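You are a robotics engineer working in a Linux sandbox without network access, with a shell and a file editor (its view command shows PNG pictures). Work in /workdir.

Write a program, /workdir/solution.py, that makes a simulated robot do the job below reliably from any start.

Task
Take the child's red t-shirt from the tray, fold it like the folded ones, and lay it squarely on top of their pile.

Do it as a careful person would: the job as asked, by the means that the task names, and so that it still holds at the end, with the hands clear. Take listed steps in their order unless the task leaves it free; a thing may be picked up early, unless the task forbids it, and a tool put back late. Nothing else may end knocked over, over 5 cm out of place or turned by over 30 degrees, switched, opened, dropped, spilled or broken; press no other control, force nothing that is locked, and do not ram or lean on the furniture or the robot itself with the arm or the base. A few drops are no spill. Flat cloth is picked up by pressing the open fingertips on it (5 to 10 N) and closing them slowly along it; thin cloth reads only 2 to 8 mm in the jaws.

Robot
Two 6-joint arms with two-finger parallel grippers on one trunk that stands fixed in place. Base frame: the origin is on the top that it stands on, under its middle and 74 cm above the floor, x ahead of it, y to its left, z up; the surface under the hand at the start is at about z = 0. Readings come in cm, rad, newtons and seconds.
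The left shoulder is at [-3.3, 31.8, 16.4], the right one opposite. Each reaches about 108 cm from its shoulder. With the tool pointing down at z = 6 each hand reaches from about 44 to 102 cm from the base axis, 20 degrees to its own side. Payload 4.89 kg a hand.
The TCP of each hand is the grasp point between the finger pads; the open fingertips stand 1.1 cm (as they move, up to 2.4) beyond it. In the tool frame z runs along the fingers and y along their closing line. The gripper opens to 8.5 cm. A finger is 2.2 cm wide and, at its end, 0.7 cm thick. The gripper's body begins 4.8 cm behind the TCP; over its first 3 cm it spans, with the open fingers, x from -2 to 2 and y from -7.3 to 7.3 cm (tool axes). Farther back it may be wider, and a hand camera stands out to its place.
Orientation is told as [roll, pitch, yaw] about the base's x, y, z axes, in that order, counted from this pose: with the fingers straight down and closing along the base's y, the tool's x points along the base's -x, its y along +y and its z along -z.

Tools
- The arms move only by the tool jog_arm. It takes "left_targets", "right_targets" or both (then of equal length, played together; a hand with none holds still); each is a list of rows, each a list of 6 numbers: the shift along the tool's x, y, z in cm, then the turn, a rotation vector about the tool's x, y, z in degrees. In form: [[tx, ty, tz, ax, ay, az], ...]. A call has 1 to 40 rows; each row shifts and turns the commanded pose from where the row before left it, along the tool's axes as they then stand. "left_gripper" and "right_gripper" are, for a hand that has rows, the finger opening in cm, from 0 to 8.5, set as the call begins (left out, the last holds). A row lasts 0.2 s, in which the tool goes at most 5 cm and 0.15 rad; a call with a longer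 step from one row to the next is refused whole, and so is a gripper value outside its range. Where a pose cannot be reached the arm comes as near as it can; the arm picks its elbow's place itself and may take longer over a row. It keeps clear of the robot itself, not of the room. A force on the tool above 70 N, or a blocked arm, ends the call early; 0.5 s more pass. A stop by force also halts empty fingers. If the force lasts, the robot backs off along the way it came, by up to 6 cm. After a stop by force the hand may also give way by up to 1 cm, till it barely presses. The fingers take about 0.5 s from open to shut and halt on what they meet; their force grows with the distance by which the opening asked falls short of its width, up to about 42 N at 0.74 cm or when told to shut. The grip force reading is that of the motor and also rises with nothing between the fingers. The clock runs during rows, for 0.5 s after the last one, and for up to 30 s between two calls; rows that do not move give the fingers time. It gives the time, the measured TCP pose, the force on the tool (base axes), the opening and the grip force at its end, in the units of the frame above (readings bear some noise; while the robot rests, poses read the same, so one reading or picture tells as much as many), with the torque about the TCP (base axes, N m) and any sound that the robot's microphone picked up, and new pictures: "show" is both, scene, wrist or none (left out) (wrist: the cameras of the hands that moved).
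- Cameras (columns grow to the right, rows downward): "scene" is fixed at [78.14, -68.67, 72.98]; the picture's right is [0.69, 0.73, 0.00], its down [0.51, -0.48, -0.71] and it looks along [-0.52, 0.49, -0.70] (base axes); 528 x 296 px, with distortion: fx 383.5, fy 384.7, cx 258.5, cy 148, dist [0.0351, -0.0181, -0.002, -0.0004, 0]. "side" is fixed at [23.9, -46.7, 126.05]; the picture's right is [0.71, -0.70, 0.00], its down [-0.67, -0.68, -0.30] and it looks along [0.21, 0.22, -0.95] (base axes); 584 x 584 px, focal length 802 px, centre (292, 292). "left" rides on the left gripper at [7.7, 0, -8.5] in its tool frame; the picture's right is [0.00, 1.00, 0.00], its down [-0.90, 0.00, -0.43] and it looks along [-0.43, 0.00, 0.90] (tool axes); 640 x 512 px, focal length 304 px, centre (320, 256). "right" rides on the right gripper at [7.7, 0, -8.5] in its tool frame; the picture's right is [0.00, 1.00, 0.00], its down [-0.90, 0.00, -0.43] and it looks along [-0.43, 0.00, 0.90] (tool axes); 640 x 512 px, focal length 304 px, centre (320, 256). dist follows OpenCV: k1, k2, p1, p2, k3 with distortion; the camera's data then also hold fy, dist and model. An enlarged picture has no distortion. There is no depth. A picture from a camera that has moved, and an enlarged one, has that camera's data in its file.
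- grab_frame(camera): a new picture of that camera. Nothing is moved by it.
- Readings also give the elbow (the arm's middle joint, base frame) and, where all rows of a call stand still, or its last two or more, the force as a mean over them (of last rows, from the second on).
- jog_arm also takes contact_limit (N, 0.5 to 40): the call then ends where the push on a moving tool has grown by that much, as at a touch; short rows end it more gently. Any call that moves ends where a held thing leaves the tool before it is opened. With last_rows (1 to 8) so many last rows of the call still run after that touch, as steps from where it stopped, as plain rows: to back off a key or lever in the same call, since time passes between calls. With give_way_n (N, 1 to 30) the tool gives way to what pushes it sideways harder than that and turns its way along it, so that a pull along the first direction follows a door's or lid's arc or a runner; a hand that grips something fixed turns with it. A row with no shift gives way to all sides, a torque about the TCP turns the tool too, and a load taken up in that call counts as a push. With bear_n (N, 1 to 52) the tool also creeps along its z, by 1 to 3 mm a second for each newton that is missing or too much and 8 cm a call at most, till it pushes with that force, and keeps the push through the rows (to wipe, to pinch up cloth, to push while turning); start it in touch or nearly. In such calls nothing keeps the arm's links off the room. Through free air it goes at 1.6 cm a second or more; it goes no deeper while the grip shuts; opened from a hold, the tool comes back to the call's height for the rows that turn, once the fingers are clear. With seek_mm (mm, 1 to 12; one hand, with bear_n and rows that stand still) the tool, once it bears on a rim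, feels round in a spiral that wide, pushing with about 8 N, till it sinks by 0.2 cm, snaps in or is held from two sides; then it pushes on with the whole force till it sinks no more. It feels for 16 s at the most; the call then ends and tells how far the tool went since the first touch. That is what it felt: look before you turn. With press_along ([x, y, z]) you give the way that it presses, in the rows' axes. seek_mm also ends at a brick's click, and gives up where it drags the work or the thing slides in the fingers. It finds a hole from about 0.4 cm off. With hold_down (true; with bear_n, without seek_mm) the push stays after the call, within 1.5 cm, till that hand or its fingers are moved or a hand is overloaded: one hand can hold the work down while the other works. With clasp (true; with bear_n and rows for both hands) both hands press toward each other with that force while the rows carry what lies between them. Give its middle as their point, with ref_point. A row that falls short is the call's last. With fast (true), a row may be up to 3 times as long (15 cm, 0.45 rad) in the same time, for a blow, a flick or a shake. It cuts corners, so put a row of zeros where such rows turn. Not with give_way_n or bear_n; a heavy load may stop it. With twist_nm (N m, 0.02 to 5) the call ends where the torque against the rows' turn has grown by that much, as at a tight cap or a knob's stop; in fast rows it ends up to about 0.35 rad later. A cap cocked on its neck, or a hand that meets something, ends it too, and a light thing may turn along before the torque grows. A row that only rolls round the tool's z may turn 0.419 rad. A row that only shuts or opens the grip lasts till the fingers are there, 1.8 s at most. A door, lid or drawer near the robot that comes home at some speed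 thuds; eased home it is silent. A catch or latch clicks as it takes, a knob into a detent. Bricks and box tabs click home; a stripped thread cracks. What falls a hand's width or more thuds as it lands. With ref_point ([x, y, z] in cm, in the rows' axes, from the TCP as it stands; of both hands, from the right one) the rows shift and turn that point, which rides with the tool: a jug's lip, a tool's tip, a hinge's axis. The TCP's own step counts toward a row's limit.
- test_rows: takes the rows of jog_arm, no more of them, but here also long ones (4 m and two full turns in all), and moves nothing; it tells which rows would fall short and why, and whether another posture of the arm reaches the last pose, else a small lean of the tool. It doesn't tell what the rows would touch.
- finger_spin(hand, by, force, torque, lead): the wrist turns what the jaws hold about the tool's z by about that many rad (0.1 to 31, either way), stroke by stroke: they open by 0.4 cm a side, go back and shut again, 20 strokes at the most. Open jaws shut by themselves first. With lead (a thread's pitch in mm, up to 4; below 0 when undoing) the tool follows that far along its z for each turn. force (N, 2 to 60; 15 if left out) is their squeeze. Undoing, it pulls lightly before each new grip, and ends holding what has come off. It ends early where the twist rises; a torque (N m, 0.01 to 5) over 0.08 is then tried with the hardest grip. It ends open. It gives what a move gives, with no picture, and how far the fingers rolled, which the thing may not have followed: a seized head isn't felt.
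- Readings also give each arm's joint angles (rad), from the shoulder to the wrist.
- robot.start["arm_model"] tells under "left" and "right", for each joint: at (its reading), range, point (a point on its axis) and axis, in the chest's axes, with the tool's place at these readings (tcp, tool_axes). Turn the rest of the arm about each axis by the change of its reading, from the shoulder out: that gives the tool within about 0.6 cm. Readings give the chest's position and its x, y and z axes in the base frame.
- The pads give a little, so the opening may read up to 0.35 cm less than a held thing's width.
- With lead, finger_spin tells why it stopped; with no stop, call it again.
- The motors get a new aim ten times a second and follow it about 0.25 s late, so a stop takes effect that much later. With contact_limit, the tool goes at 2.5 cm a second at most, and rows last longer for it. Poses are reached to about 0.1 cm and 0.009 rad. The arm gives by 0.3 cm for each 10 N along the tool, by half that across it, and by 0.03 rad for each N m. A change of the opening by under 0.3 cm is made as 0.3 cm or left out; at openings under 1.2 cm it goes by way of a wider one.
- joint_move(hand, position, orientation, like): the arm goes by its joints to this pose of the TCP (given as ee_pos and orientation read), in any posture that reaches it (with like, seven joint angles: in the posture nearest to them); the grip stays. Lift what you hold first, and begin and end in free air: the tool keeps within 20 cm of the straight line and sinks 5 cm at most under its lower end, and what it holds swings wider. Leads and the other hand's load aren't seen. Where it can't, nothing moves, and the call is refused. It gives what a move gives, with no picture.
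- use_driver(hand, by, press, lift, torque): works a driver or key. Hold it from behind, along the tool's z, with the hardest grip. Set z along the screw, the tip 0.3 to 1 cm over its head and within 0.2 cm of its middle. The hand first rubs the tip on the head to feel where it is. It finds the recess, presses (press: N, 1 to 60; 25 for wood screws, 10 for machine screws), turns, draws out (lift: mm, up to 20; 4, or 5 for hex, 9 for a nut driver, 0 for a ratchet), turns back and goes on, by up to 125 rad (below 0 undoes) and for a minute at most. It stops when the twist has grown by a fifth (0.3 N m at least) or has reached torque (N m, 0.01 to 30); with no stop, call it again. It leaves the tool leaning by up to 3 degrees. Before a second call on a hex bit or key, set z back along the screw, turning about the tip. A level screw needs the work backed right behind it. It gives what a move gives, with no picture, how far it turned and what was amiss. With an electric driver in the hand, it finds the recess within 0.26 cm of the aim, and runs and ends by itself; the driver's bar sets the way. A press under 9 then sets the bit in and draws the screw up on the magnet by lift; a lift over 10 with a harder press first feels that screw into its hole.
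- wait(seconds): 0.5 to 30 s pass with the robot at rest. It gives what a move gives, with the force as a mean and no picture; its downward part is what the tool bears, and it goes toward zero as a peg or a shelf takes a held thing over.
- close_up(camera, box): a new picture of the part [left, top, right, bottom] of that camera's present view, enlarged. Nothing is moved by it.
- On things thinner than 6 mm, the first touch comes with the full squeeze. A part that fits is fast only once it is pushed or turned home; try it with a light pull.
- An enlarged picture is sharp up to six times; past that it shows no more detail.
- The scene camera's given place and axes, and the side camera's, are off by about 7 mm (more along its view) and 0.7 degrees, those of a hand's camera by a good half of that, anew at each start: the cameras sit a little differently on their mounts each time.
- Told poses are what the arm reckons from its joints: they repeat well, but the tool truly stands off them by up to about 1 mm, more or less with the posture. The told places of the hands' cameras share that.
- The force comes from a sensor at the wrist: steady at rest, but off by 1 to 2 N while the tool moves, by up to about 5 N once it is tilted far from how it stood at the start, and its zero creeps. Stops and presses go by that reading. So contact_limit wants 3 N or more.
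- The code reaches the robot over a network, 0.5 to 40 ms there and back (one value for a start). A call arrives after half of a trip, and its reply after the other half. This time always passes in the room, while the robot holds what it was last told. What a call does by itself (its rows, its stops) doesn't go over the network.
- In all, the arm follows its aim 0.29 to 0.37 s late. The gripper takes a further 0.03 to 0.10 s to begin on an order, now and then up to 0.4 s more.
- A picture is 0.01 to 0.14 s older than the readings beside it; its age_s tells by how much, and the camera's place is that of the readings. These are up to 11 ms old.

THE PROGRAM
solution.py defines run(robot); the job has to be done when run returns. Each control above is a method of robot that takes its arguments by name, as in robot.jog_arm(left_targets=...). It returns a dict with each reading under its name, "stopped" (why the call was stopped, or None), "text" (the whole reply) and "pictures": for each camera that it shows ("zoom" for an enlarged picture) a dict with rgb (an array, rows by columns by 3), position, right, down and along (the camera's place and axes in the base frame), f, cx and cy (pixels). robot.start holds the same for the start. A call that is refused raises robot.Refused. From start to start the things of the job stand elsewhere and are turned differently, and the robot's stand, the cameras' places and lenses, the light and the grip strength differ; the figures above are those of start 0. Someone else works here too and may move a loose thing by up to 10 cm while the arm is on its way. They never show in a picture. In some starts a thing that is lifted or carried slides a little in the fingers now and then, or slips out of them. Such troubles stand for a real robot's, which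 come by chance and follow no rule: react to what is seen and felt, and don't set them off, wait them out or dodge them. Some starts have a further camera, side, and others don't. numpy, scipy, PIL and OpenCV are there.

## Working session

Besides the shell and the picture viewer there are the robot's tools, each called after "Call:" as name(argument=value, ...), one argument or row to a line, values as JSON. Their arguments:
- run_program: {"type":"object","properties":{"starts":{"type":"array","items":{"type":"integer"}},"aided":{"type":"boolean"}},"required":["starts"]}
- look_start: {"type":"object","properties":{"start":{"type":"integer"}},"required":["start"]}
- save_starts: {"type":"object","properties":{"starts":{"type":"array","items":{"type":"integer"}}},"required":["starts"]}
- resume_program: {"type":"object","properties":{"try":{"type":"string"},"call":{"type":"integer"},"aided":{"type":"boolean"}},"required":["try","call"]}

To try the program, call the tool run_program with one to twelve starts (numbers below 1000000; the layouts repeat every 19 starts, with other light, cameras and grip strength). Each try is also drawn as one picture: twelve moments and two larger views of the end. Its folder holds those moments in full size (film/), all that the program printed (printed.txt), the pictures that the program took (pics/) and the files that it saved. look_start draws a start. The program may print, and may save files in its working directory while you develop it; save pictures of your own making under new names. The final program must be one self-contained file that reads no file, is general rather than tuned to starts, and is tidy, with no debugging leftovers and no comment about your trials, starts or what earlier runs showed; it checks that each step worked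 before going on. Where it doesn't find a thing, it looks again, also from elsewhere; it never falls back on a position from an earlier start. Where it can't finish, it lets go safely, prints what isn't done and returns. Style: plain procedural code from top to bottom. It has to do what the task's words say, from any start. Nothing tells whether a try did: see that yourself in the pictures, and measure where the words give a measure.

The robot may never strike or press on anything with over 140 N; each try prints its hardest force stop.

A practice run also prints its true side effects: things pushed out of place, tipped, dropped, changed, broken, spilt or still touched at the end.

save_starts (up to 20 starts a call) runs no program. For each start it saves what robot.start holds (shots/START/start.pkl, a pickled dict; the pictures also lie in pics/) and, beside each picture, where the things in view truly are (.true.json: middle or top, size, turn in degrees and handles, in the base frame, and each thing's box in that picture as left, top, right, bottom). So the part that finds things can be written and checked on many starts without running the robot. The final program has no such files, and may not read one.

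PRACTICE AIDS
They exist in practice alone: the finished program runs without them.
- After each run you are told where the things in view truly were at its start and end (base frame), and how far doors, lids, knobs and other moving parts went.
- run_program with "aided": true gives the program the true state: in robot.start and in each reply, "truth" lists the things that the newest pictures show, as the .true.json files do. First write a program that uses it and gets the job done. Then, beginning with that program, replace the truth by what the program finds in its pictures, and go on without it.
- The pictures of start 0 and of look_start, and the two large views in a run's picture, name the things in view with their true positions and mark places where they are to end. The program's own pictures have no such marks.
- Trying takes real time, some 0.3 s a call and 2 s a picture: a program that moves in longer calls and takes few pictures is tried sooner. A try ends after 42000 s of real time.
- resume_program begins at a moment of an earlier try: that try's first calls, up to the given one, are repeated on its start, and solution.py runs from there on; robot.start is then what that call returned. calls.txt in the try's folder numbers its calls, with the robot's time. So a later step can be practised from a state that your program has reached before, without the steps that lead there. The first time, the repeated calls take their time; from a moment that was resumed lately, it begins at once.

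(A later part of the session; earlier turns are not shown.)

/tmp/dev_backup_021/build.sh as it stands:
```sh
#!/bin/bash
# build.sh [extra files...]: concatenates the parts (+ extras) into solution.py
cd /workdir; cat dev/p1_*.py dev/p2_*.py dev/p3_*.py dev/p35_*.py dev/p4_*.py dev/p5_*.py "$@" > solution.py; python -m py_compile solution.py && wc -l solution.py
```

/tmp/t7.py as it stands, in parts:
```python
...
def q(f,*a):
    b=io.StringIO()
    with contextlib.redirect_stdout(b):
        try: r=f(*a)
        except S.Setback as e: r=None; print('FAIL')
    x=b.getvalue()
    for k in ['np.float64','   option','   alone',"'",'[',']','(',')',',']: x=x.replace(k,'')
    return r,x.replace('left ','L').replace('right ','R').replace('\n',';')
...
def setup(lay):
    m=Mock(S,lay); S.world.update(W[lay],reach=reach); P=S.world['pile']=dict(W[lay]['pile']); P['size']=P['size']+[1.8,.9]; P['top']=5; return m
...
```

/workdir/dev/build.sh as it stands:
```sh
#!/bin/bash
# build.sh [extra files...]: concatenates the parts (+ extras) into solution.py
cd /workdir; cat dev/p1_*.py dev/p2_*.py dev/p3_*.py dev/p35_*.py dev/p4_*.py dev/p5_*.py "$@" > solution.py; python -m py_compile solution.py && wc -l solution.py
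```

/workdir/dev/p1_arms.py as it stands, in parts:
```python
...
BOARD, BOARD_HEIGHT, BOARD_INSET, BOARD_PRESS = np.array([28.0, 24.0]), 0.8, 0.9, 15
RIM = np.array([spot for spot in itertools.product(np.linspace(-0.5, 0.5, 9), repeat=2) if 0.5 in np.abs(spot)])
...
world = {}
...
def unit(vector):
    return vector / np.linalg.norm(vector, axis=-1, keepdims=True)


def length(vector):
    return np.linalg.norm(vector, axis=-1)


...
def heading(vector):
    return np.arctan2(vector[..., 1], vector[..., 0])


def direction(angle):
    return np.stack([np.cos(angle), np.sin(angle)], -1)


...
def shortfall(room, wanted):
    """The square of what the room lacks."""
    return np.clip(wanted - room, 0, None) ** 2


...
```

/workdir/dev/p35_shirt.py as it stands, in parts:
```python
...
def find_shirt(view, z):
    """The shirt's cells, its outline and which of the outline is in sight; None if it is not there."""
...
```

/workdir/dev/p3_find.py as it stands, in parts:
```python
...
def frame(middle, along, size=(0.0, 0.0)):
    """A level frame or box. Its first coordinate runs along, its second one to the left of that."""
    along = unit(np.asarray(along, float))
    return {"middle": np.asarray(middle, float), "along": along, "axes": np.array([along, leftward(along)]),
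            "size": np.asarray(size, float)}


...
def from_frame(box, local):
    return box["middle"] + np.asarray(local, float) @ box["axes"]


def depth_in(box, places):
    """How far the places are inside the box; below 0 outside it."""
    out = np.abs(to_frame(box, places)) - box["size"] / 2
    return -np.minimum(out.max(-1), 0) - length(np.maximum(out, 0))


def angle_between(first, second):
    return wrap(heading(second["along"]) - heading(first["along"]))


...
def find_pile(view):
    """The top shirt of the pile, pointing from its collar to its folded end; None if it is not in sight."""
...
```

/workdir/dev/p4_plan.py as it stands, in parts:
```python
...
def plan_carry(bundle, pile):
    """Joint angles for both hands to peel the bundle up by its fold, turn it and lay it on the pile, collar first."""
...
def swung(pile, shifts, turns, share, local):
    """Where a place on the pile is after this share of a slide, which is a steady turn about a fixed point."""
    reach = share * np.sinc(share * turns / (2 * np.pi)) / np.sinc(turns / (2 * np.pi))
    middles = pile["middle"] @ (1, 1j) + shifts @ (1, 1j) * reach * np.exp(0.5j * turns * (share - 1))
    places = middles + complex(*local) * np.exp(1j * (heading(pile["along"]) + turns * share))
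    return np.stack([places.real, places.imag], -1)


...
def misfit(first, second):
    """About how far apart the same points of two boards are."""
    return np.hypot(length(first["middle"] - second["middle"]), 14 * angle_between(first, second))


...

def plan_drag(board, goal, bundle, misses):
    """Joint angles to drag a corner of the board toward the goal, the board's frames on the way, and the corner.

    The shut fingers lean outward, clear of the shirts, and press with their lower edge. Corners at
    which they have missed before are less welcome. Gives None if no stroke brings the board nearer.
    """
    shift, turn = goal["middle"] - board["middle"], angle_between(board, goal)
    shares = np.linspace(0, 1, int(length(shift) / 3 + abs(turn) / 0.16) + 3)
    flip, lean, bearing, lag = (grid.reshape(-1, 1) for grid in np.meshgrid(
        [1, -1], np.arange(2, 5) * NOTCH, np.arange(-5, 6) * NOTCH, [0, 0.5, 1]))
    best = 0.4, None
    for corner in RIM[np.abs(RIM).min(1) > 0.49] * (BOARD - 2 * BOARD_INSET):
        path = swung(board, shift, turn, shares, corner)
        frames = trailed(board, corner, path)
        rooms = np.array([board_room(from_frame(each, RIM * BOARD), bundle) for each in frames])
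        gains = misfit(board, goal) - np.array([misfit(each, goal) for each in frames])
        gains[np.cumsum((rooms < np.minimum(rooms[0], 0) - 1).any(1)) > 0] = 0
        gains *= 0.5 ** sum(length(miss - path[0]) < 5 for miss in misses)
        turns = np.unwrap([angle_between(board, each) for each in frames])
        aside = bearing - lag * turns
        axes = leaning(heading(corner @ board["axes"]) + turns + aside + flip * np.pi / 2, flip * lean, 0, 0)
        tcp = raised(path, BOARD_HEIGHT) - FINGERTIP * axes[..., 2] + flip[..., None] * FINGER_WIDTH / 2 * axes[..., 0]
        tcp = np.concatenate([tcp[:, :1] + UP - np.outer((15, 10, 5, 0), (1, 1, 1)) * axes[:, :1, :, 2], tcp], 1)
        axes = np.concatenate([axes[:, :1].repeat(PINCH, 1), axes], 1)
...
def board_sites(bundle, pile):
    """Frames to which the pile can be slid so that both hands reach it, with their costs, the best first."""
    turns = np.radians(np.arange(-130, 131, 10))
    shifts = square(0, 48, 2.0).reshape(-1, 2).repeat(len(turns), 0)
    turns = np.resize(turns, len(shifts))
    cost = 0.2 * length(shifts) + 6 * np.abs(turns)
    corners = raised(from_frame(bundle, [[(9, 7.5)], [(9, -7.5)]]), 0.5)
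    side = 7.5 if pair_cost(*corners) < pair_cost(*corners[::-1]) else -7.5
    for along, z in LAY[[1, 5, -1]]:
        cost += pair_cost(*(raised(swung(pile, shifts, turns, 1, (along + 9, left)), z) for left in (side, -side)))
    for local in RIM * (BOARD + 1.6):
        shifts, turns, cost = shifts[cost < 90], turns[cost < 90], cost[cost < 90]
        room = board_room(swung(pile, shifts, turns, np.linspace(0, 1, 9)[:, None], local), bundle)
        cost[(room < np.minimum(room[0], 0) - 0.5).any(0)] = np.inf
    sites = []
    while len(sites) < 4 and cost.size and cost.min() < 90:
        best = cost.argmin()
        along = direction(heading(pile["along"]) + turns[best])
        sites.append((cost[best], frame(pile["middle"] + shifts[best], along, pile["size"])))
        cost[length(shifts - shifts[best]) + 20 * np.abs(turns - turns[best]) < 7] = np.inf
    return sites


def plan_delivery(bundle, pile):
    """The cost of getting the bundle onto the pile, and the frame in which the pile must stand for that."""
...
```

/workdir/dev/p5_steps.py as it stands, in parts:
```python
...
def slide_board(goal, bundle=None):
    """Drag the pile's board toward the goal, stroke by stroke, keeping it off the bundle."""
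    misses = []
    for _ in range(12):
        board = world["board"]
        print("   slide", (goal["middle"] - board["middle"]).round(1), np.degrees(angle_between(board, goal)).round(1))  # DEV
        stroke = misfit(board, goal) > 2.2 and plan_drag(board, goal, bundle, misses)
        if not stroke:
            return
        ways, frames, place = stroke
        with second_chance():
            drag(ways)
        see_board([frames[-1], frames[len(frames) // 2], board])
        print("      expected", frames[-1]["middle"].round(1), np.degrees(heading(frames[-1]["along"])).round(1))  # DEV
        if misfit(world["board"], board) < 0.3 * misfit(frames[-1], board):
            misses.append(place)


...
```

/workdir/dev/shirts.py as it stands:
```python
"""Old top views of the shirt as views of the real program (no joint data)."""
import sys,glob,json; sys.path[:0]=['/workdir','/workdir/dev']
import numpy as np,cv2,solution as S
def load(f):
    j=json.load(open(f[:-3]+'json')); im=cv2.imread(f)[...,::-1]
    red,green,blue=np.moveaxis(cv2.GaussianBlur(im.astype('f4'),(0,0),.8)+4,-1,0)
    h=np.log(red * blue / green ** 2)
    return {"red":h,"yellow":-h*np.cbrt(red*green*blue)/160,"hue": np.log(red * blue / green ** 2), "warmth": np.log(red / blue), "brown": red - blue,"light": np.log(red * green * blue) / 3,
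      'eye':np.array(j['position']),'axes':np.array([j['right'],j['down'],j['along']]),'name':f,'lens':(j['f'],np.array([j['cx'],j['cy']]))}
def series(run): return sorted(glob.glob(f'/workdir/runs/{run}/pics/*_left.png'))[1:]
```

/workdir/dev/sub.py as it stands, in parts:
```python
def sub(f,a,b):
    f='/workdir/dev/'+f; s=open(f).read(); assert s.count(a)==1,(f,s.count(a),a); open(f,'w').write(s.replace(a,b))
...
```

View /tmp/m1.png

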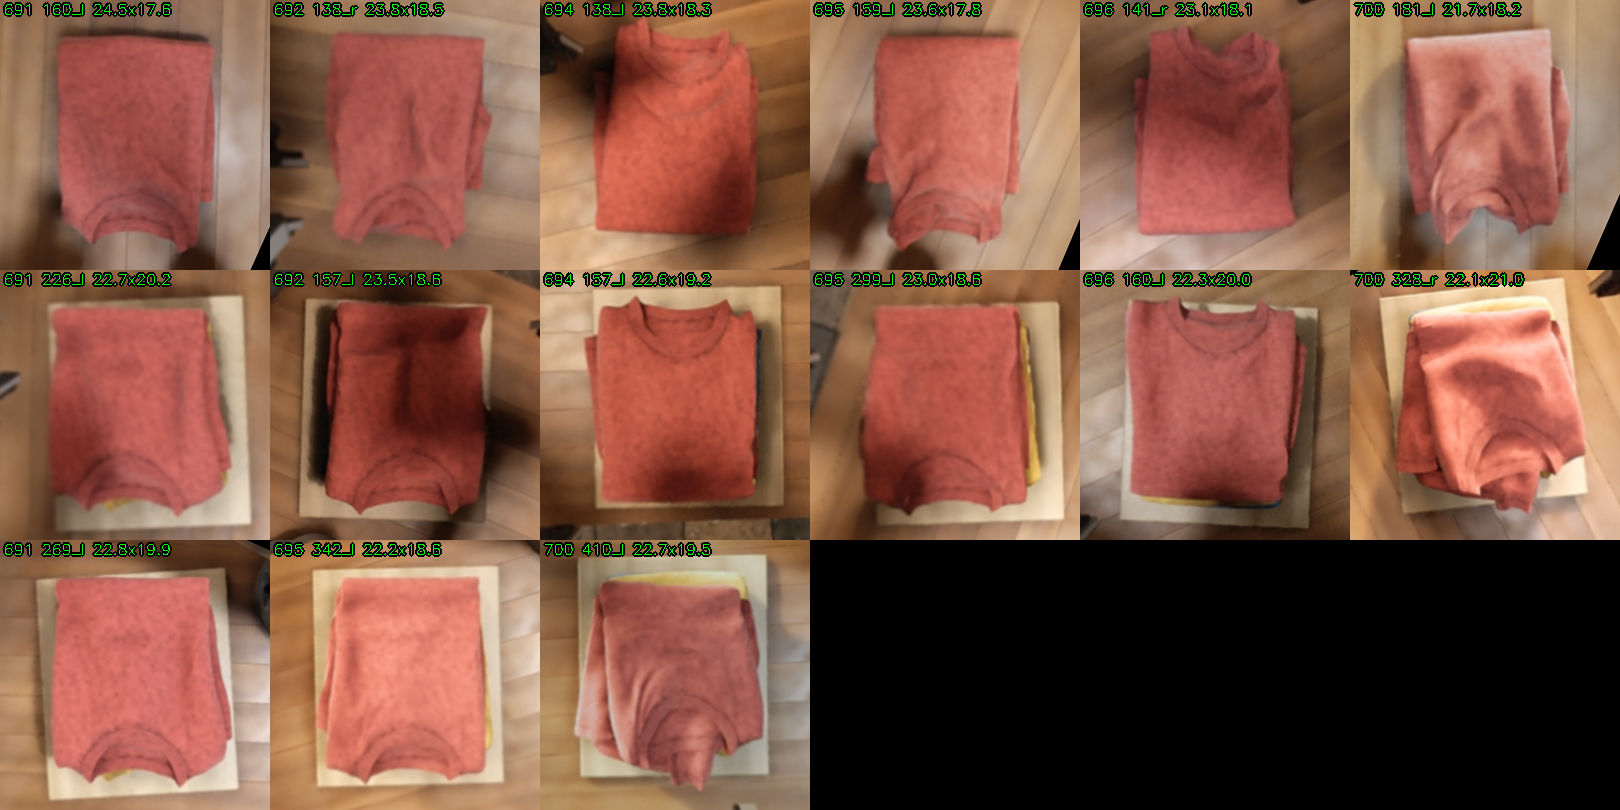

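View /tmp/m.png

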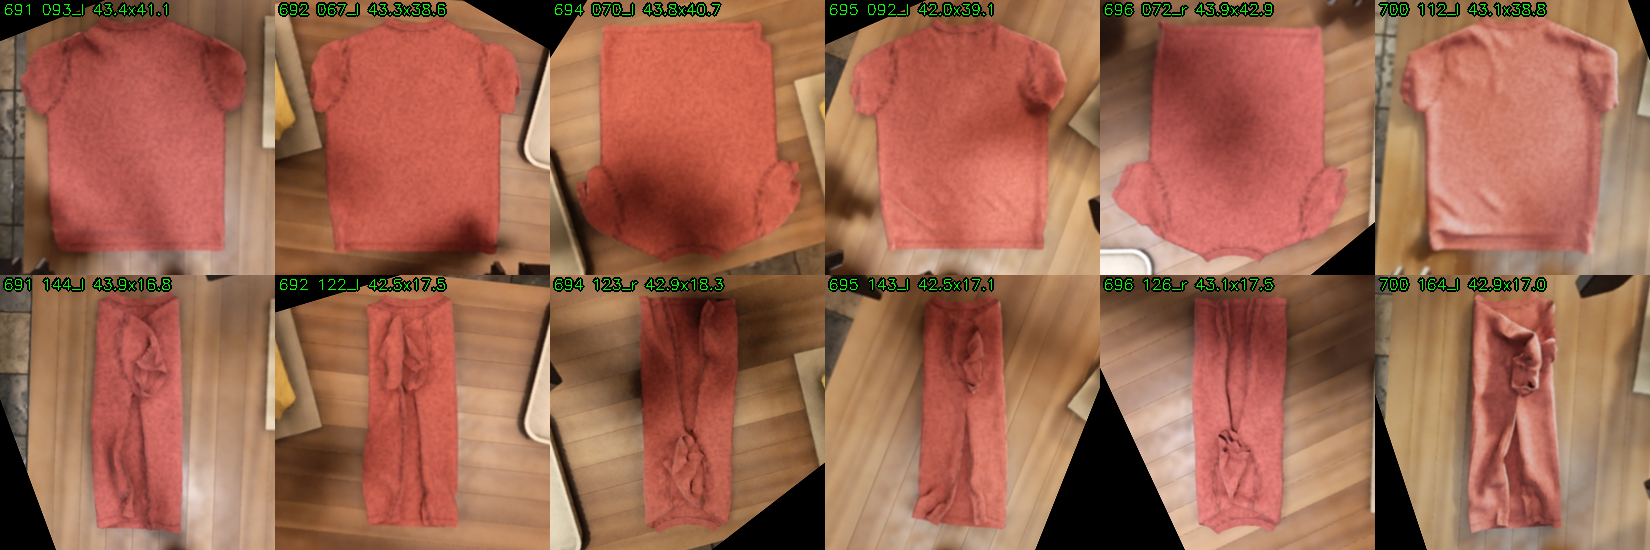

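```bash
cd /workdir; dev/build.sh dev/x_log.py; cat > /tmp/w/b1.py <<'E'
import sys; sys.path.insert(0,'/workdir/dev/t')
from t7 import *
from shirts import load
S.shown=lambda v,p,z=0:np.ones(p.shape[:-1],bool)
D={700:(181,183,[185,196,206,215,225,234,244,253,263,276,289,299,309]),695:(159,161,[164,175,184,194,203,213,222,232,241,251,260,270,280]),691:(160,162,[165,177,187,198,208])}
k=int(sys.argv[1]); b,p,seq=D[k]; setup(k%19)
V=lambda n:dict(load(glob.glob(f'/workdir/runs/041_start{k}/pics/%03d_*.png'%n)[0]),hand=0)
sh=S.find_shirt(V(b),1.2); B=q(S.bundle_box,sh,S.direction(2.4))[0]; P=S.world['pile']=S.find_pile(V(p))
f=lambda F:'(%.1f,%.1f) %.0f'%(*F['middle'],np.degrees(S.heading(F['along'])))
print('bundle',f(B),B['size'],'pile',f(P))
for r,g in S.board_sites(B,P): print('  site',round(r,1),f(g),round(S.plan_carry(B,g)[0],1),'gap %.1f'%-S.depth_in(B,S.from_frame(g,S.RIM*S.BOARD)).max())
c,G=S.plan_delivery(B,P); print('goal',f(G))
board=P; guesses=[P]
for n in seq:
    v=V(n); fit,board=max((q(S.find_board,v,g)[0] for g in guesses),key=lambda x:x[0])
    st,x=q(S.plan_drag,board,G,B,[])
    print(n,f(board),'fit %.2f misfit %.1f gap %.1f'%(fit,S.misfit(board,G),-S.depth_in(B,S.from_frame(board,S.RIM*S.BOARD)).max()),'carry %.0f'%S.plan_carry(B,dict(board,size=P['size']))[0],'->',st and f(st[1][-1]),x[10:70])
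    guesses=[board]+([st[1][-1],st[1][len(st[1])//2]] if st else [])
E
(OMP_NUM_THREADS=1 python /tmp/w/b1.py 700 > /tmp/w/o1.txt 2>&1 & (OMP_NUM_THREADS=1 python /tmp/w/b1.py 695; OMP_NUM_THREADS=1 python /tmp/w/b1.py 691) > /tmp/w/o2.txt 2>&1; wait; cat /tmp/w/o1.txt /tmp/w/o2.txt)
```

```text
1748 solution.py
bundle (-26.6,5.7) 136 [21.46715087 17.5       ] pile (-21.5,50.9) 43
  site 25.1 (-45.5,28.9) 123 21.1 gap 3.4
  site 25.9 (-49.5,24.9) 133 21.4 gap 4.6
  site 26.6 (-41.5,30.9) 133 25.2 gap 3.6
  site 27.0 (-51.5,20.9) 143 21.0 gap 3.6
goal (-45.5,28.9) 123
185 (-21.7,51.9) 40 fit 0.98 misfit 38.8 gap 14.8 carry inf -> (-36.7,38.4) 71  L-13.1  11.1 lean 29 bearing 45 lag 0.0 flip 1 share 0.59 r
196 (-35.7,37.5) 67 fit 0.95 misfit 18.9 gap 1.8 carry 60 -> (-36.4,36.5) 69  L-13.1  11.1 lean 29 bearing 0 lag 0.0 flip 1 share 0.08 ro
206 (-36.4,36.5) 70 fit 0.95 misfit 17.6 gap 1.1 carry 64 -> (-37.0,35.5) 72  L-13.1  11.1 lean 29 bearing 0 lag 0.0 flip 1 share 0.09 ro
215 (-37.1,36.1) 73 fit 0.96 misfit 16.5 gap 1.0 carry 48 -> (-37.6,35.1) 74  L-13.1  11.1 lean 29 bearing 0 lag 0.0 flip 1 share 0.09 ro
225 (-37.6,35.3) 75 fit 0.95 misfit 15.5 gap 0.5 carry 44 -> (-38.1,34.3) 77  L-13.1  11.1 lean 29 bearing 0 lag 0.0 flip 1 share 0.10 ro
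234 (-38.4,34.7) 78 fit 0.95 misfit 14.3 gap 0.3 carry 38 -> (-38.7,33.7) 80  L-13.1  11.1 lean 29 bearing 0 lag 0.0 flip 1 share 0.11 ro
244 (-39.0,34.2) 81 fit 0.96 misfit 13.3 gap 0.2 carry 35 -> (-39.3,33.3) 83  L-13.1  11.1 lean 29 bearing 0 lag 0.0 flip 1 share 0.11 ro
253 (-39.5,33.5) 83 fit 0.96 misfit 12.4 gap -0.1 carry 31 -> (-39.7,32.5) 85  L-13.1  11.1 lean 29 bearing 0 lag 0.0 flip 1 share 0.12 ro
263 (-39.8,32.9) 85 fit 0.96 misfit 11.6 gap -0.4 carry 36 -> (-40.0,32.0) 87  L-13.1  11.1 lean 29 bearing 0 lag 0.0 flip 1 share 0.12 ro
276 (-40.5,31.5) 87 fit 0.89 misfit 10.5 gap -1.0 carry 30 -> (-46.6,26.3) 114  L13.1 11.1 lean 29 bearing 74 lag 0.0 flip 1 share 1.00 roo
289 (-40.5,31.5) 90 fit 0.93 misfit 9.9 gap -1.1 carry 32 -> (-46.4,26.6) 115  L13.1 11.1 lean 29 bearing 74 lag 0.0 flip 1 share 1.00 roo
299 (-45.5,25.8) 113 fit 0.90 misfit 3.9 gap -0.6 carry 24 -> (-45.5,28.9) 123  L-13.1 -11.1 lean 29 bearing 14 lag 0.0 flip 1 share 1.00 r
309 (-46.7,25.5) 114 fit 0.94 misfit 4.2 gap 0.1 carry 23 -> (-45.7,28.5) 125  L-13.1 -11.1 lean 29 bearing 0 lag 0.0 flip 1 share 1.00 ro
bundle (-23.5,9.5) 158 [23.81818638 16.        ] pile (-22.8,49.8) 31
  site 27.7 (-48.8,27.8) 141 34.7 gap 3.5
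  site 28.6 (-54.8,19.8) 141 34.7 gap 4.1
  site 28.6 (-50.8,23.8) 151 32.5 gap 4.2
  site 30.2 (-52.8,25.8) 131 34.8 gap 3.5
goal (-50.8,23.8) 151
164 (-23.0,50.4) 29 fit 0.88 misfit 48.7 gap 11.9 carry inf -> (-40.9,36.5) 69  L-13.1  11.1 lean 29 bearing 74 lag 0.0 flip 1 share 0.57 r
175 (-40.5,36.1) 66 fit 0.93 misfit 26.3 gap 2.3 carry 71 -> (-41.6,34.0) 70  L-13.1  11.1 lean 29 bearing 0 lag 0.0 flip 1 share 0.12 ro
184 (-42.4,35.0) 71 fit 0.93 misfit 24.1 gap 2.5 carry 62 -> (-42.8,33.9) 73  L-13.1  11.1 lean 29 bearing 0 lag 0.0 flip 1 share 0.07 ro
194 (-42.9,34.0) 72 fit 0.92 misfit 23.2 gap 2.3 carry 55 -> (-43.3,32.9) 74  L-13.1  11.1 lean 29 bearing 0 lag 0.0 flip 1 share 0.07 ro
203 (-43.3,33.2) 74 fit 0.92 misfit 22.3 gap 1.9 carry 49 -> (-43.6,32.1) 76  L-13.1  11.1 lean 29 bearing 0 lag 0.0 flip 1 share 0.07 ro
213 (-43.8,32.1) 77 fit 0.91 misfit 21.1 gap 1.3 carry 45 -> (-44.0,31.1) 79  L-13.1  11.1 lean 29 bearing 0 lag 0.0 flip 1 share 0.08 ro
222 (-44.0,31.1) 79 fit 0.89 misfit 20.3 gap 0.8 carry 41 -> (-44.1,30.2) 81  L-13.1  11.1 lean 29 bearing 14 lag 0.0 flip 1 share 0.08 r
232 (-44.1,30.2) 80 fit 0.93 misfit 19.6 gap 0.2 carry 42 -> (-57.8,25.9) 114  L 13.1 -11.1 lean 29 bearing -74 lag 0.0 flip 1 share 0.83 
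241 (-44.3,29.3) 82 fit 0.93 misfit 18.8 gap -0.3 carry 38 -> (-50.8,22.6) 114  L13.1 11.1 lean 29 bearing 74 lag 0.0 flip 1 share 0.67 roo
251 (-44.5,28.5) 84 fit 0.94 misfit 18.2 gap -0.8 carry 38 -> (-50.9,21.4) 117  L13.1 11.1 lean 29 bearing 74 lag 0.0 flip 1 share 0.73 roo
260 (-51.0,21.2) 115 fit 0.87 misfit 9.1 gap -0.4 carry 35 -> (-50.7,26.8) 134  L-13.1 -11.1 lean 29 bearing 0 lag 0.0 flip 1 share 0.83 ro
270 (-50.3,28.6) 133 fit 0.92 misfit 6.5 gap 4.1 carry 36 -> (-50.8,23.6) 150  L13.1 11.1 lean 29 bearing 74 lag 0.0 flip 1 share 1.00 roo
280 (-50.5,20.5) 156 fit 0.76 misfit 3.6 gap 2.9 carry 32 -> (-50.6,23.9) 152  L 13.1 -11.1 lean 29 bearing 74 lag 0.0 flip 1 share 1.00 r
bundle (-26.1,5.2) 137 [24.16181945 17.        ] pile (-16.4,47.6) 48
  site 24.8 (-44.4,29.6) 128 26.0 gap 3.3
  site 25.9 (-48.4,25.6) 138 26.6 gap 4.0
  site 27.2 (-52.4,23.6) 128 27.9 gap 4.0
  site 28.0 (-52.4,25.6) 148 26.9 gap 5.7
goal (-44.4,29.6) 128
165 (-16.8,48.2) 46 fit 0.98 misfit 38.9 gap 15.0 carry inf -> (-33.4,45.2) 100  L13.1 11.1 lean 29 bearing -45 lag 0.0 flip 1 share 0.55 ro
177 (-36.8,46.2) 102 fit 0.96 misfit 19.3 gap 13.7 carry inf -> (-39.8,34.1) 110  L-13.1  11.1 lean 29 bearing 0 lag 0.0 flip 1 share 0.70 ro
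187 (-45.8,37.4) 117 fit 0.96 misfit 8.3 gap 9.5 carry 31 -> (-44.0,29.6) 127  L-13.1  11.1 lean 29 bearing 0 lag 0.0 flip 1 share 1.00 ro
198 (-47.9,28.1) 144 fit 0.99 misfit 5.5 gap 4.1 carry 28 -> (-44.2,31.2) 133  L13.1 11.1 lean 29 bearing 59 lag 0.0 flip 1 share 1.00 roo
208 (-48.5,27.7) 138 fit 0.99 misfit 5.2 gap 5.5 carry 27 -> (-44.4,29.9) 129  L13.1 11.1 lean 29 bearing 74 lag 0.0 flip 1 share 1.00 roo
```

```bash
cd /workdir; cat > /tmp/w/n1.py <<'E'
import glob,re,numpy as np
E=[]
for f in sorted(glob.glob('/workdir/runs/0[34]*/log.txt')):
    L=open(f).read().splitlines(); b=[]
    for l in L:
        if '   board ' in l: b.append([float(x) for x in re.findall(r'-?[\d.]+',l.split('board')[1])][:3])
        if 'expected' in l and len(b)>1:
            e=np.array([float(x) for x in re.findall(r'-?[\d.]+',l.split('expected')[1])]); a,p=np.array(b[-1]),np.array(b[-2])
            w=lambda d:(d+180)%360-180
            m=lambda x,y:np.hypot(np.hypot(*(x-y)[:2]),14*np.radians(w((x-y)[2])))
            E.append((m(e,p),m(a,e),m(a,p),w(e[2]-p[2]),w(a[2]-p[2])))
E=np.array(E); print(len(E))
for lo,hi in((0,2),(2,5),(5,10),(10,20),(20,50)):
    k=(E[:,0]>=lo)&(E[:,0]<hi); print(lo,hi,k.sum(),np.percentile(E[k,1],[50,80,95]).round(1),'missed',(E[k,2]<.3*E[k,0]).sum())
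k=abs(E[:,3])>10; print(np.percentile(E[k,4]/E[k,3],[10,50,90]))
E
python /tmp/w/n1.py; for r in runs/03[5-9]_* runs/040_*; do if grep -q " slide " $r/log.txt; then n=${r##*start}; echo $r L$((n%19)) $(grep -h " slide \| carry " $r/log.txt | sed 's/.*slide//; s/.*carry.*/CARRY/' | tr -d '\n' | tr -s ' '); fi; done | cut -c1-330
```

```text
154
0 2 125 [ 0.6  3.5 30.3] missed 60
2 5 20 [20.3 31.5 33.9] missed 3
5 10 7 [29.6 34.1 40.5] missed 1
10 20 2 [26.1 26.3 26.4] missed 0
runs/035_start553 L2 [-25.5 -20.8] 81.5 [ -8.8 -15.1] 27.3 [-1.4 -7. ] 15.3 [-0.1 -1.5] -3.4CARRY [25.4 19.2] -85.0 [24.2 -4.1] -76.5 [-4.8 -0.1] -17.2 [ 0.2 -0.4] -2.1
runs/035_start554 L3 [-33.7 -22.5] 81.4 [ -8.9 -12.5] 23.9 [ 0.1 -3.5] -9.1 [-0. -0.7] -0.3CARRY [33.7 21.8] -81.7 [17.4 18. ] -87.7 [15.1 9.7] -61.6 [2.9 1.7] -16.0 [-0.9 -0.1] -3.5
runs/035_start557 L6 [-23.8 -18.6] 112.9 [ -5.3 -15.2] 53.7 [-3.2 -7.7] 37.9 [-3.2 -5.9] 33.1 [0.4 1.9] 7.5 [-0.2 -0.3] 1.1CARRY [23.6 18.3] -111.8 [22.4 9.9] -85.9 [11.9 2.1] -47.7 [-1.2 0.6] -5.6
runs/036_start572 L2 [-25.8 -20.6] 82.6 [ -9.1 -15.7] 28.9 [-5.3 -5.8] 19.5 [ 0.1 -0.5] -0.5CARRY [25.8 20.1] -83.1 [22.4 -4.9] -74.2 [-4.5 -0.7] -16.4 [ 0.5 -0.1] -1.6
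runs/036_start584 L14 [-25.6 -22.1] 72.4 [ 0.4 -14.5] 46.4 [-0.8 -3.5] 20.2 [0.4 1.3] 5.6CARRY [26. 23.4] -66.8 [21.5 -4.7] -66.9 [0.4 0.8] -3.3
runs/036_start588 L18 [ 12.2 -12.4] 32.6 [3.2 1.5] -10.9 [-0.7 -0.5] -2.1CARRY [-12.9 11.9] -34.7 [-0.9 1.7] -4.3
runs/037_start590 L1 [ 0. -0.7] -125.5 [12.4 -0.5] -96.7 [-4.5 6.2] -37.4 [ 0.8 -1.8] -7.8 [-0.2 -0.1] -1.4CARRY [-0.2 0.7] 124.1 [10.9 -4. ] 93.2 [-5.8 -2.7] 39.9 [1.9 2.2] 11.9 [-0.5 -0.1] 1.0
runs/037_start599 L10 [-6.1 -2.5] -96.9 [ 9.1 -1.4] -58.0 [-2.5 1.5] -19.9 [ 0.8 -1.3] -6.2CARRY [6.9 1.3] 90.7 [ 1.6 -8.1] 54.0 [5.6 0.8] 30.8 [-1.3 -1.5] 9.5 [0.2 0.5] 1.6
runs/038_start614 L6 [-27.9 -26.8] 131.9 [-10.1 -11.4] 93.7 [ 8.6 -11.5] 72.9 [ 1. -2.3] 39.1 [ 5.5 -0.2] 28.8 [-1.4 -0.4] 8.0 [0.6 0. ] 2.1CARRY [28.4 26.8] -129.8 [28.6 13.2] -88.2 [ 18. -10.7] -70.4 [-4.6 0.6] -20.0 [ 0.7 -0.4] -3.5
runs/038_start621 L13 [-27.8 -18.6] 72.6 [-12.6 -8.8] 48.7 [-6.8 -8.2] 38.4 [-5.5 -6.6] 32.6 [-5.1 -6. ] 31.2 [-4.7 -5.2] 29.1 [0.4 0.7] 5.3CARRY [28.2 19.3] -67.3 [22.4 -4.9] -67.9 [-3.1 -1.4] -14.0 [ 0.7 -0.1] -3.8
runs/039_start632 L5 [ 0.4 -0.2] 63.4 [ 2.4 -3. ] 54.0 [ 0.5 -3. ] 48.6 [ 4.9 -4. ] 36.4 [ 1.1 -3.7] 27.8 [ 3.7 -2.6] 21.0 [1.3 1.4] 12.0 [-0.2 -0.7] 3.1CARRY [-0.6 -0.5] -60.4 [3.5 3.9] -40.8 [-2.4 4.7] -24.6 [-0.2 3.3] -17.5 [0.4 3.1] -16.5 [-0.8 2.9] -12.9 [0.8 0.6] -4.0
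runs/039_start645 L18 [ 12.3 -12.5] 31.5 [3.4 1.6] -11.4 [0.1 0.1] -1.0CARRY [-12.1 12.6] -32.6 [-1.5 1.9] -2.5 [-0. 1.4] 1.0
runs/039_start664 L18 [ 16.2 -18.4] 32.1 [2.2 0.7] -5.3 [ 0.3 -0.1] 0.6CARRY [-15.9 18.3] -31.5 [-3.5 2.2] 5.1 [-0.4 1.2] -3.3
runs/040_start629 L2 [-29.9 -20.9] 92.4 [-10.8 -17.5] 34.3 [-2.2 -8.4] 18.5 [-0.2 -1.6] -3.7CARRY [29.7 19.3] -96.2 [27. 11.1] -70.0 [ 9. -1.1] -16.4 [ 1.8 -0.3] 5.4 [0.1 0.1] -0.9
runs/040_start641 L14 [-25.6 -22.2] 72.1 [ -0.4 -14.5] 44.0 [-1. -3.5] 19.8 [0.2 1.3] 4.9CARRY [25.8 23.5] -67.2 [21.8 -4.1] -67.8 [ 0.9 -0.6] -8.1 [-0.6 -0.3] -3.6
runs/040_start683 L18 [ 16.3 -18.5] 31.4 [2.3 0.8] -6.6 [ 0.2 -0. ] 1.7CARRY [-16.2 18.5] -29.7 [-3.8 2.8] 3.3 [-0.7 1.8] -6.3 [ 0.1 -0.6] 1.8Traceback (most recent call last):
  File "/tmp/w/n1.py", line 14, in <module>
    k=(E[:,0]>=lo)&(E[:,0]<hi); print(lo,hi,k.sum(),np.percentile(E[k,1],[50,80,95]).round(1),'missed',(E[k,2]<.3*E[k,0]).sum())
                                                    ~~~~~~~~~~~~~^^^^^^^^^^^^^^^^^^^
    return _quantile_unchecked(
        a, q, axis, out, overwrite_input, method, keepdims, weights)
    return _ureduce(a,
                    func=_quantile_ureduce_func,
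    ...<5 lines>...
                    overwrite_input=overwrite_input,
                    method=method)
    r = func(a, **kwargs)
    result = _quantile(arr,
                       quantiles=q,
    ...<2 lines>...
                       out=out,
                       weights=wgt)
    slices_having_nans = np.isnan(arr[-1, ...])
                                  ~~~^^^^^^^^^
IndexError: index -1 is out of bounds for axis 0 with size 0
```

```bash
cd /workdir/dev; cat > /tmp/w/b2.py <<'E'
import sys; sys.path.insert(0,'/workdir/dev/t')
from t7 import *
D=lambda a:S.direction(np.radians(a))
def site(x,y,a): F=S.frame((x,y),D(a)); return S.frame(S.from_frame(F,(-7,0)),-F['along'],S.FOLDED)
C=[(2,site(-22,2,-45)),(3,site(-20,4,-40)),(6,site(-22,2,-35)),(6,site(-16,6,-20)),(13,site(-22,0,-50)),(14,site(-16,4,-25)),(14,site(-20,0,-40)),(18,site(36,-42,-60)),
 (7,S.frame((-26.1,5.2),D(137),(24.2,17))),(11,S.frame((-23.5,9.5),D(158),(23.8,16))),(16,S.frame((-26.6,5.7),D(136),(21.5,17.5))),(2,site(-22,0,-50))]
f=lambda F:'(%.0f,%.0f) %.0f'%(*F['middle'],np.degrees(S.heading(F['along'])))
def sim(board,G,B,rng):
    log=[]; st={'b':board}
    S.world['board']=board
    def see(guesses):
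        e,b=guesses[0],guesses[-1]; s=.07*S.misfit(e,b)+.15
        S.world['board']=n=S.frame(e['middle']+rng.normal(size=2)*s,S.direction(S.heading(e['along'])+rng.normal()*s/14),S.BOARD)
        log.append(-S.depth_in(B,S.from_frame(n,S.RIM*S.BOARD)).max() if B else 0)
    S.see_board=see; S.drag=lambda w:None
    q(S.slide_board,G,B); return S.world['board'],log
for i in range(int(sys.argv[1]),len(C),2):
    lay,B=C[i]; setup(lay); P=S.world['pile']; c,G=S.plan_delivery(B,P); H=dict(P,size=S.BOARD); o=[]; t=time.time()
    for seed in range(int(sys.argv[2])):
        rng=np.random.default_rng(seed); b,log=sim(H,G,B,rng); b2,log2=sim(b,H,None,rng)
        o.append('n%d mis%.1f gap%.1f/%.1f c%.0f back n%d %.1f'%(len(log),S.misfit(b,G),min(log),log[-1],S.plan_carry(B,dict(b,size=P['size']))[0],len(log2),S.misfit(b2,H)))
    print(lay,f(G),'gap %.1f carry %.0f %.0fs'%(-S.depth_in(B,S.from_frame(G,S.RIM*S.BOARD)).max(),S.plan_carry(B,G)[0],time.time()-t),*o,sep=' | ',flush=True)
E
cat > /tmp/w/par.sh <<'E'
#!/bin/bash
# par.sh script args: runs "script 0 args" and "script 1 args" side by side
s=$1; shift; export OMP_NUM_THREADS=1
timeout 560 python $s 0 "$@" > /tmp/w/o1.txt 2>&1 & timeout 560 python $s 1 "$@" > /tmp/w/o2.txt 2>&1; wait; cat /tmp/w/o1.txt /tmp/w/o2.txt
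E
chmod +x /tmp/w/par.sh; cp /tmp/w/b2.py /tmp/w/par.sh t/; /tmp/w/par.sh /tmp/w/b2.py 3
```

```text
2 | (-48,28) 136 | gap 3.5 carry 22 17s | n4 mis1.2 gap3.8/3.8 c22 back n4 1.1 | n4 mis0.4 gap3.2/3.4 c22 back n4 0.7 | n4 mis0.5 gap3.1/4.1 c22 back n4 1.3
6 | (-51,26) 137 | gap 4.5 carry 21 15s | n3 mis1.9 gap1.9/3.4 c22 back n4 0.5 | n3 mis1.5 gap4.2/6.2 c22 back n3 2.1 | n4 mis0.6 gap3.7/4.6 c22 back n3 1.2
13 | (-45,30) 124 | gap 4.3 carry 28 14s | n4 mis0.7 gap2.1/4.5 c28 back n5 0.5 | n3 mis1.6 gap3.2/3.2 c27 back n3 1.1 | n3 mis0.8 gap4.1/4.1 c28 back n5 1.8
14 | (-45,28) 131 | gap 4.4 carry 18 12s | n3 mis1.6 gap2.0/2.8 c17 back n3 0.6 | n3 mis0.6 gap3.9/4.3 c17 back n3 1.3 | n3 mis0.8 gap4.1/4.1 c17 back n3 0.4
7 | (-44,30) 127 | gap 3.5 carry 26 13s | n4 mis1.1 gap4.1/4.1 c26 back n4 0.6 | n4 mis0.6 gap3.9/4.0 c28 back n3 1.2 | n3 mis1.1 gap3.2/3.2 c26 back n3 0.7
16 | (-46,28) 132 | gap 4.4 carry 22 13s | n3 mis1.3 gap2.0/3.6 c22 back n3 1.3 | n3 mis0.8 gap4.5/5.2 c22 back n3 1.6 | n3 mis1.2 gap5.4/5.5 c23 back n3 1.9
3 | (-47,29) 134 | gap 3.4 carry 26 15s | n3 mis1.3 gap1.9/2.4 c26 back n4 1.9 | n3 mis0.7 gap3.7/4.2 c26 back n4 1.8 | n4 mis1.1 gap2.5/3.3 c26 back n5 0.9
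6 | (-47,28) 137 | gap 3.6 carry 25 14s | n3 mis1.7 gap3.3/3.3 c26 back n3 1.1 | n3 mis0.6 gap3.2/4.0 c25 back n4 0.6 | n4 mis0.6 gap2.9/3.6 c25 back n5 0.8
14 | (-45,30) 131 | gap 4.5 carry 25 12s | n3 mis1.7 gap1.8/3.1 c24 back n3 0.6 | n3 mis0.8 gap3.7/4.3 c24 back n3 0.3 | n3 mis1.0 gap4.2/4.2 c25 back n3 0.5
18 | (30,5) 74 | gap 10.0 carry 51 9s | n1 mis1.9 gap10.6/10.6 c43 back n1 1.5 | n1 mis1.6 gap12.0/12.0 c45 back n2 0.8 | n1 mis1.3 gap8.7/8.7 c50 back n2 1.6
11 | (-50,25) 150 | gap 3.8 carry 33 15s | n3 mis2.0 gap2.5/2.5 c33 back n4 0.6 | n3 mis1.6 gap4.9/5.4 c35 back n3 2.0 | n3 mis1.3 gap5.0/5.0 c34 back n4 0.5
2 | (-44,30) 126 | gap 3.6 carry 28 13s | n4 mis0.6 gap2.5/3.7 c28 back n3 0.6 | n3 mis1.2 gap2.9/2.9 c28 back n3 0.2 | n3 mis0.8 gap3.6/3.6 c29 back n3 0.9
```

```bash
cd /workdir/dev; cat > /tmp/e1.py <<'E'
from sub import *
A,F,H,P,T='p1_arms.py','p3_find.py','p35_shirt.py','p4_plan.py','p5_steps.py'
sub(P,'''def plan_drag(board, goal, bundle, misses):''','''def way_left(board, goal, bundle):
    """How far the board is from its goal, and more if it is so near the bundle that it is in the fingers' way."""
    room = -depth_in(bundle, from_frame(board, RIM * BOARD)).max() if bundle else np.inf
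    return misfit(board, goal) + 0.7 * shortfall(room, 4.5)


def plan_drag(board, goal, bundle, misses):''')
sub(P,'''    The shut fingers lean outward, clear of the shirts, and press with their lower edge. Corners at
    which they have missed before are less welcome. Gives None if no stroke brings the board nearer.
    """
    shift, turn = goal["middle"] - board["middle"], angle_between(board, goal)
    shares = np.linspace(0, 1, int(length(shift) / 3 + abs(turn) / 0.16) + 3)
''','''    The shut fingers lean outward, clear of the shirts, and press with their lower edge. A stroke may aim wide
    of the goal to get round the bundle. Corners at which the fingers have missed before are less welcome.
    Gives None if no stroke brings the board nearer.
    """
    turn = angle_between(board, goal)
    detours = np.outer((0, 5, 12), unit(goal["middle"] - bundle["middle"])) if bundle else [0]
''')
sub(P,'''    for corner in RIM[np.abs(RIM).min(1) > 0.49] * (BOARD - 2 * BOARD_INSET):
        path''','''    for corner, detour in itertools.product(RIM[np.abs(RIM).min(1) > 0.49] * (BOARD - 2 * BOARD_INSET), detours):
        shift = goal["middle"] + detour - board["middle"]
        shares = np.linspace(0, 1, int(length(shift) / 3 + abs(turn) / 0.16) + 3)
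        path''')
sub(P,'''misfit(board, goal) - np.array([misfit(each, goal) for each in frames])''','''way_left(board, goal, bundle) - np.array([way_left(each, goal, bundle) for each in frames])''')
sub(P,'''        cost[(room < np.minimum(room[0], 0) - 0.5).any(0)] = np.inf
''','''        cost[(room < np.minimum(room[0], 0) - 0.5).any(0)] = np.inf
        cost += 2 * shortfall(-depth_in(bundle, swung(pile, shifts, turns, 1, local)), 4.5)
''')
sub(T,'''stroke = misfit(board, goal) > 2.2 and''','''stroke = way_left(board, goal, bundle) > 2.2 and''')
E
PYTHONPATH=. python /tmp/e1.py && ./build.sh dev/x_log.py
python - <<'E'
s=open('/tmp/w/b2.py').read()
s=s.replace("for i in range(int(sys.argv[1]),len(C),2):","""for lay,B,b,G in [(16,C[10][1],S.frame((-35.7,37.5),D(67),S.BOARD),S.frame((-45.5,28.9),D(123))),(11,C[9][1],S.frame((-40.5,36.1),D(66),S.BOARD),S.frame((-50.8,23.8),D(151))),(16,C[10][1],S.frame((-21.7,51.9),D(40),S.BOARD),S.frame((-45.5,28.9),D(123))),(11,C[9][1],S.frame((-23,50.4),D(29),S.BOARD),S.frame((-50.8,23.8),D(151)))][int(sys.argv[1])::2]:
    setup(lay); print('stuck',lay,[(np.round(l,1).tolist(),round(float(S.misfit(e,G)),1)) for e,l in (sim(b,G,B,np.random.default_rng(s)) for s in range(3))])
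for i in range(int(sys.argv[1]),len(C),2):""").replace("b,log=sim(H,","H=S.frame(P['middle']+rng.normal(size=2)*.7,S.direction(S.heading(P['along'])+rng.normal()*.04),S.BOARD); b,log=sim(H,")
open('/tmp/w/b2.py','w').write(s)
E
/tmp/w/par.sh /tmp/w/b2.py 4
```

```text
1758 solution.py
stuck 16 [([4.2, 2.7, 4.3, 3.5], 12.2), ([4.5, 15.5, 7.3, 4.3], 1.9), ([4.1, 4.6, 3.7], 12.2)]
stuck 16 [([2.4, 4.2, 3.2, 4.3, 4.0, 6.0, 4.7, 3.0, 3.3], 0.3), ([3.6, 3.5], 12.0), ([2.6, 4.8, 3.9], 12.0)]
2 | (-52,26) 136 | gap 5.0 carry 22 39s | n7 mis1.2 gap1.7/4.0 c22 back n5 2.1 | n5 mis1.0 gap3.7/4.3 c22 back n4 1.2 | n4 mis1.1 gap3.9/3.9 c22 back n5 2.2 | n4 mis1.2 gap2.0/4.8 c22 back n6 1.4
6 | (-51,26) 147 | gap 5.1 carry 21 40s | n5 mis2.1 gap2.1/4.2 c21 back n4 0.6 | n4 mis1.4 gap4.3/4.9 c22 back n5 0.8 | n4 mis1.3 gap4.3/4.4 c21 back n5 1.1 | n5 mis0.5 gap1.2/5.7 c21 back n8 0.6
13 | (-51,26) 134 | gap 5.8 carry 30 35s | n5 mis1.1 gap1.0/5.5 c29 back n4 1.3 | n3 mis1.2 gap5.0/5.0 c29 back n5 1.3 | n5 mis0.3 gap3.7/5.9 c30 back n6 1.3 | n4 mis0.7 gap2.4/5.7 c30 back n6 1.9
14 | (-45,30) 131 | gap 5.9 carry 19 26s | n3 mis1.4 gap3.7/5.5 c19 back n3 1.7 | n2 mis0.7 gap6.2/6.2 c19 back n3 0.4 | n2 mis1.3 gap6.1/6.1 c19 back n3 0.4 | n4 mis1.4 gap3.6/5.9 c19 back n4 1.4
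7 | (-54,22) 137 | gap 6.1 carry 26 39s | n5 mis1.1 gap1.7/4.8 c26 back n5 0.5 | n5 mis1.8 gap4.6/5.9 c29 back n4 1.1 | n4 mis0.9 gap4.7/4.9 c26 back n6 1.1 | n4 mis0.5 gap1.1/5.5 c26 back n7 1.8
16 | (-48,28) 132 | gap 5.6 carry 22 29s | n6 mis1.2 gap2.0/5.4 c22 back n3 2.0 | n3 mis1.0 gap5.0/5.0 c22 back n2 1.6 | n4 mis1.1 gap4.0/6.2 c22 back n5 2.1 | n1 mis17.1 gap3.6/3.6 c59 back n2 0.9
stuck 11 [([2.1, 9.4, 3.9, 4.2], 0.9), ([2.3, 11.8, 4.2], 2.1), ([2.5, 13.9, 5.0], 1.1)]
stuck 11 [([1.8, 7.8, 1.8, 4.7], 2.1), ([2.7, 11.6, 4.8], 0.9), ([3.3, 13.4, 4.8], 1.1)]
3 | (-51,27) 144 | gap 5.6 carry 25 35s | n3 mis0.4 gap5.8/5.8 c27 back n5 0.5 | n3 mis0.6 gap5.1/5.1 c26 back n5 1.6 | n3 mis0.8 gap5.6/6.2 c26 back n5 1.1 | n6 mis1.1 gap2.8/5.1 c26 back n7 2.0
6 | (-51,20) 157 | gap 5.2 carry 25 37s | n4 mis1.3 gap2.4/4.6 c27 back n6 0.5 | n3 mis1.4 gap4.2/4.2 c26 back n5 1.1 | n4 mis1.1 gap3.9/3.9 c24 back n5 1.1 | n4 mis1.3 gap-0.4/5.0 c26 back n8 1.9
14 | (-49,26) 141 | gap 5.9 carry 24 30s | n3 mis0.8 gap6.2/6.2 c24 back n4 1.3 | n3 mis0.8 gap5.1/5.1 c24 back n3 1.2 | n4 mis0.8 gap4.2/6.2 c24 back n4 1.6 | n4 mis2.0 gap2.5/5.7 c24 back n4 1.5
18 | (30,5) 74 | gap 10.0 carry 51 16s | n1 mis1.9 gap9.6/9.6 c45 back n2 0.5 | n2 mis0.4 gap10.0/10.0 c51 back n1 2.0 | n2 mis0.5 gap10.7/10.7 c49 back n2 0.6 | n1 mis1.5 gap8.8/8.8 c50 back n2 1.7
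11 | (-52,23) 160 | gap 5.3 carry 34 41s | n3 mis6.4 gap2.2/4.4 c35 back n4 0.6 | n5 mis0.8 gap4.1/5.0 c33 back n5 0.5 | n4 mis1.3 gap4.2/4.5 c33 back n5 0.9 | n4 mis1.0 gap0.1/5.7 c33 back n6 0.8
2 | (-46,30) 126 | gap 4.7 carry 28 31s | n6 mis0.7 gap1.7/4.2 c28 back n2 2.1 | n2 mis12.8 gap3.9/3.9 c46 back n2 1.3 | n3 mis10.2 gap3.8/3.8 c42 back n3 1.8 | n5 mis14.9 gap2.9/3.6 c71 back n2 1.1
```

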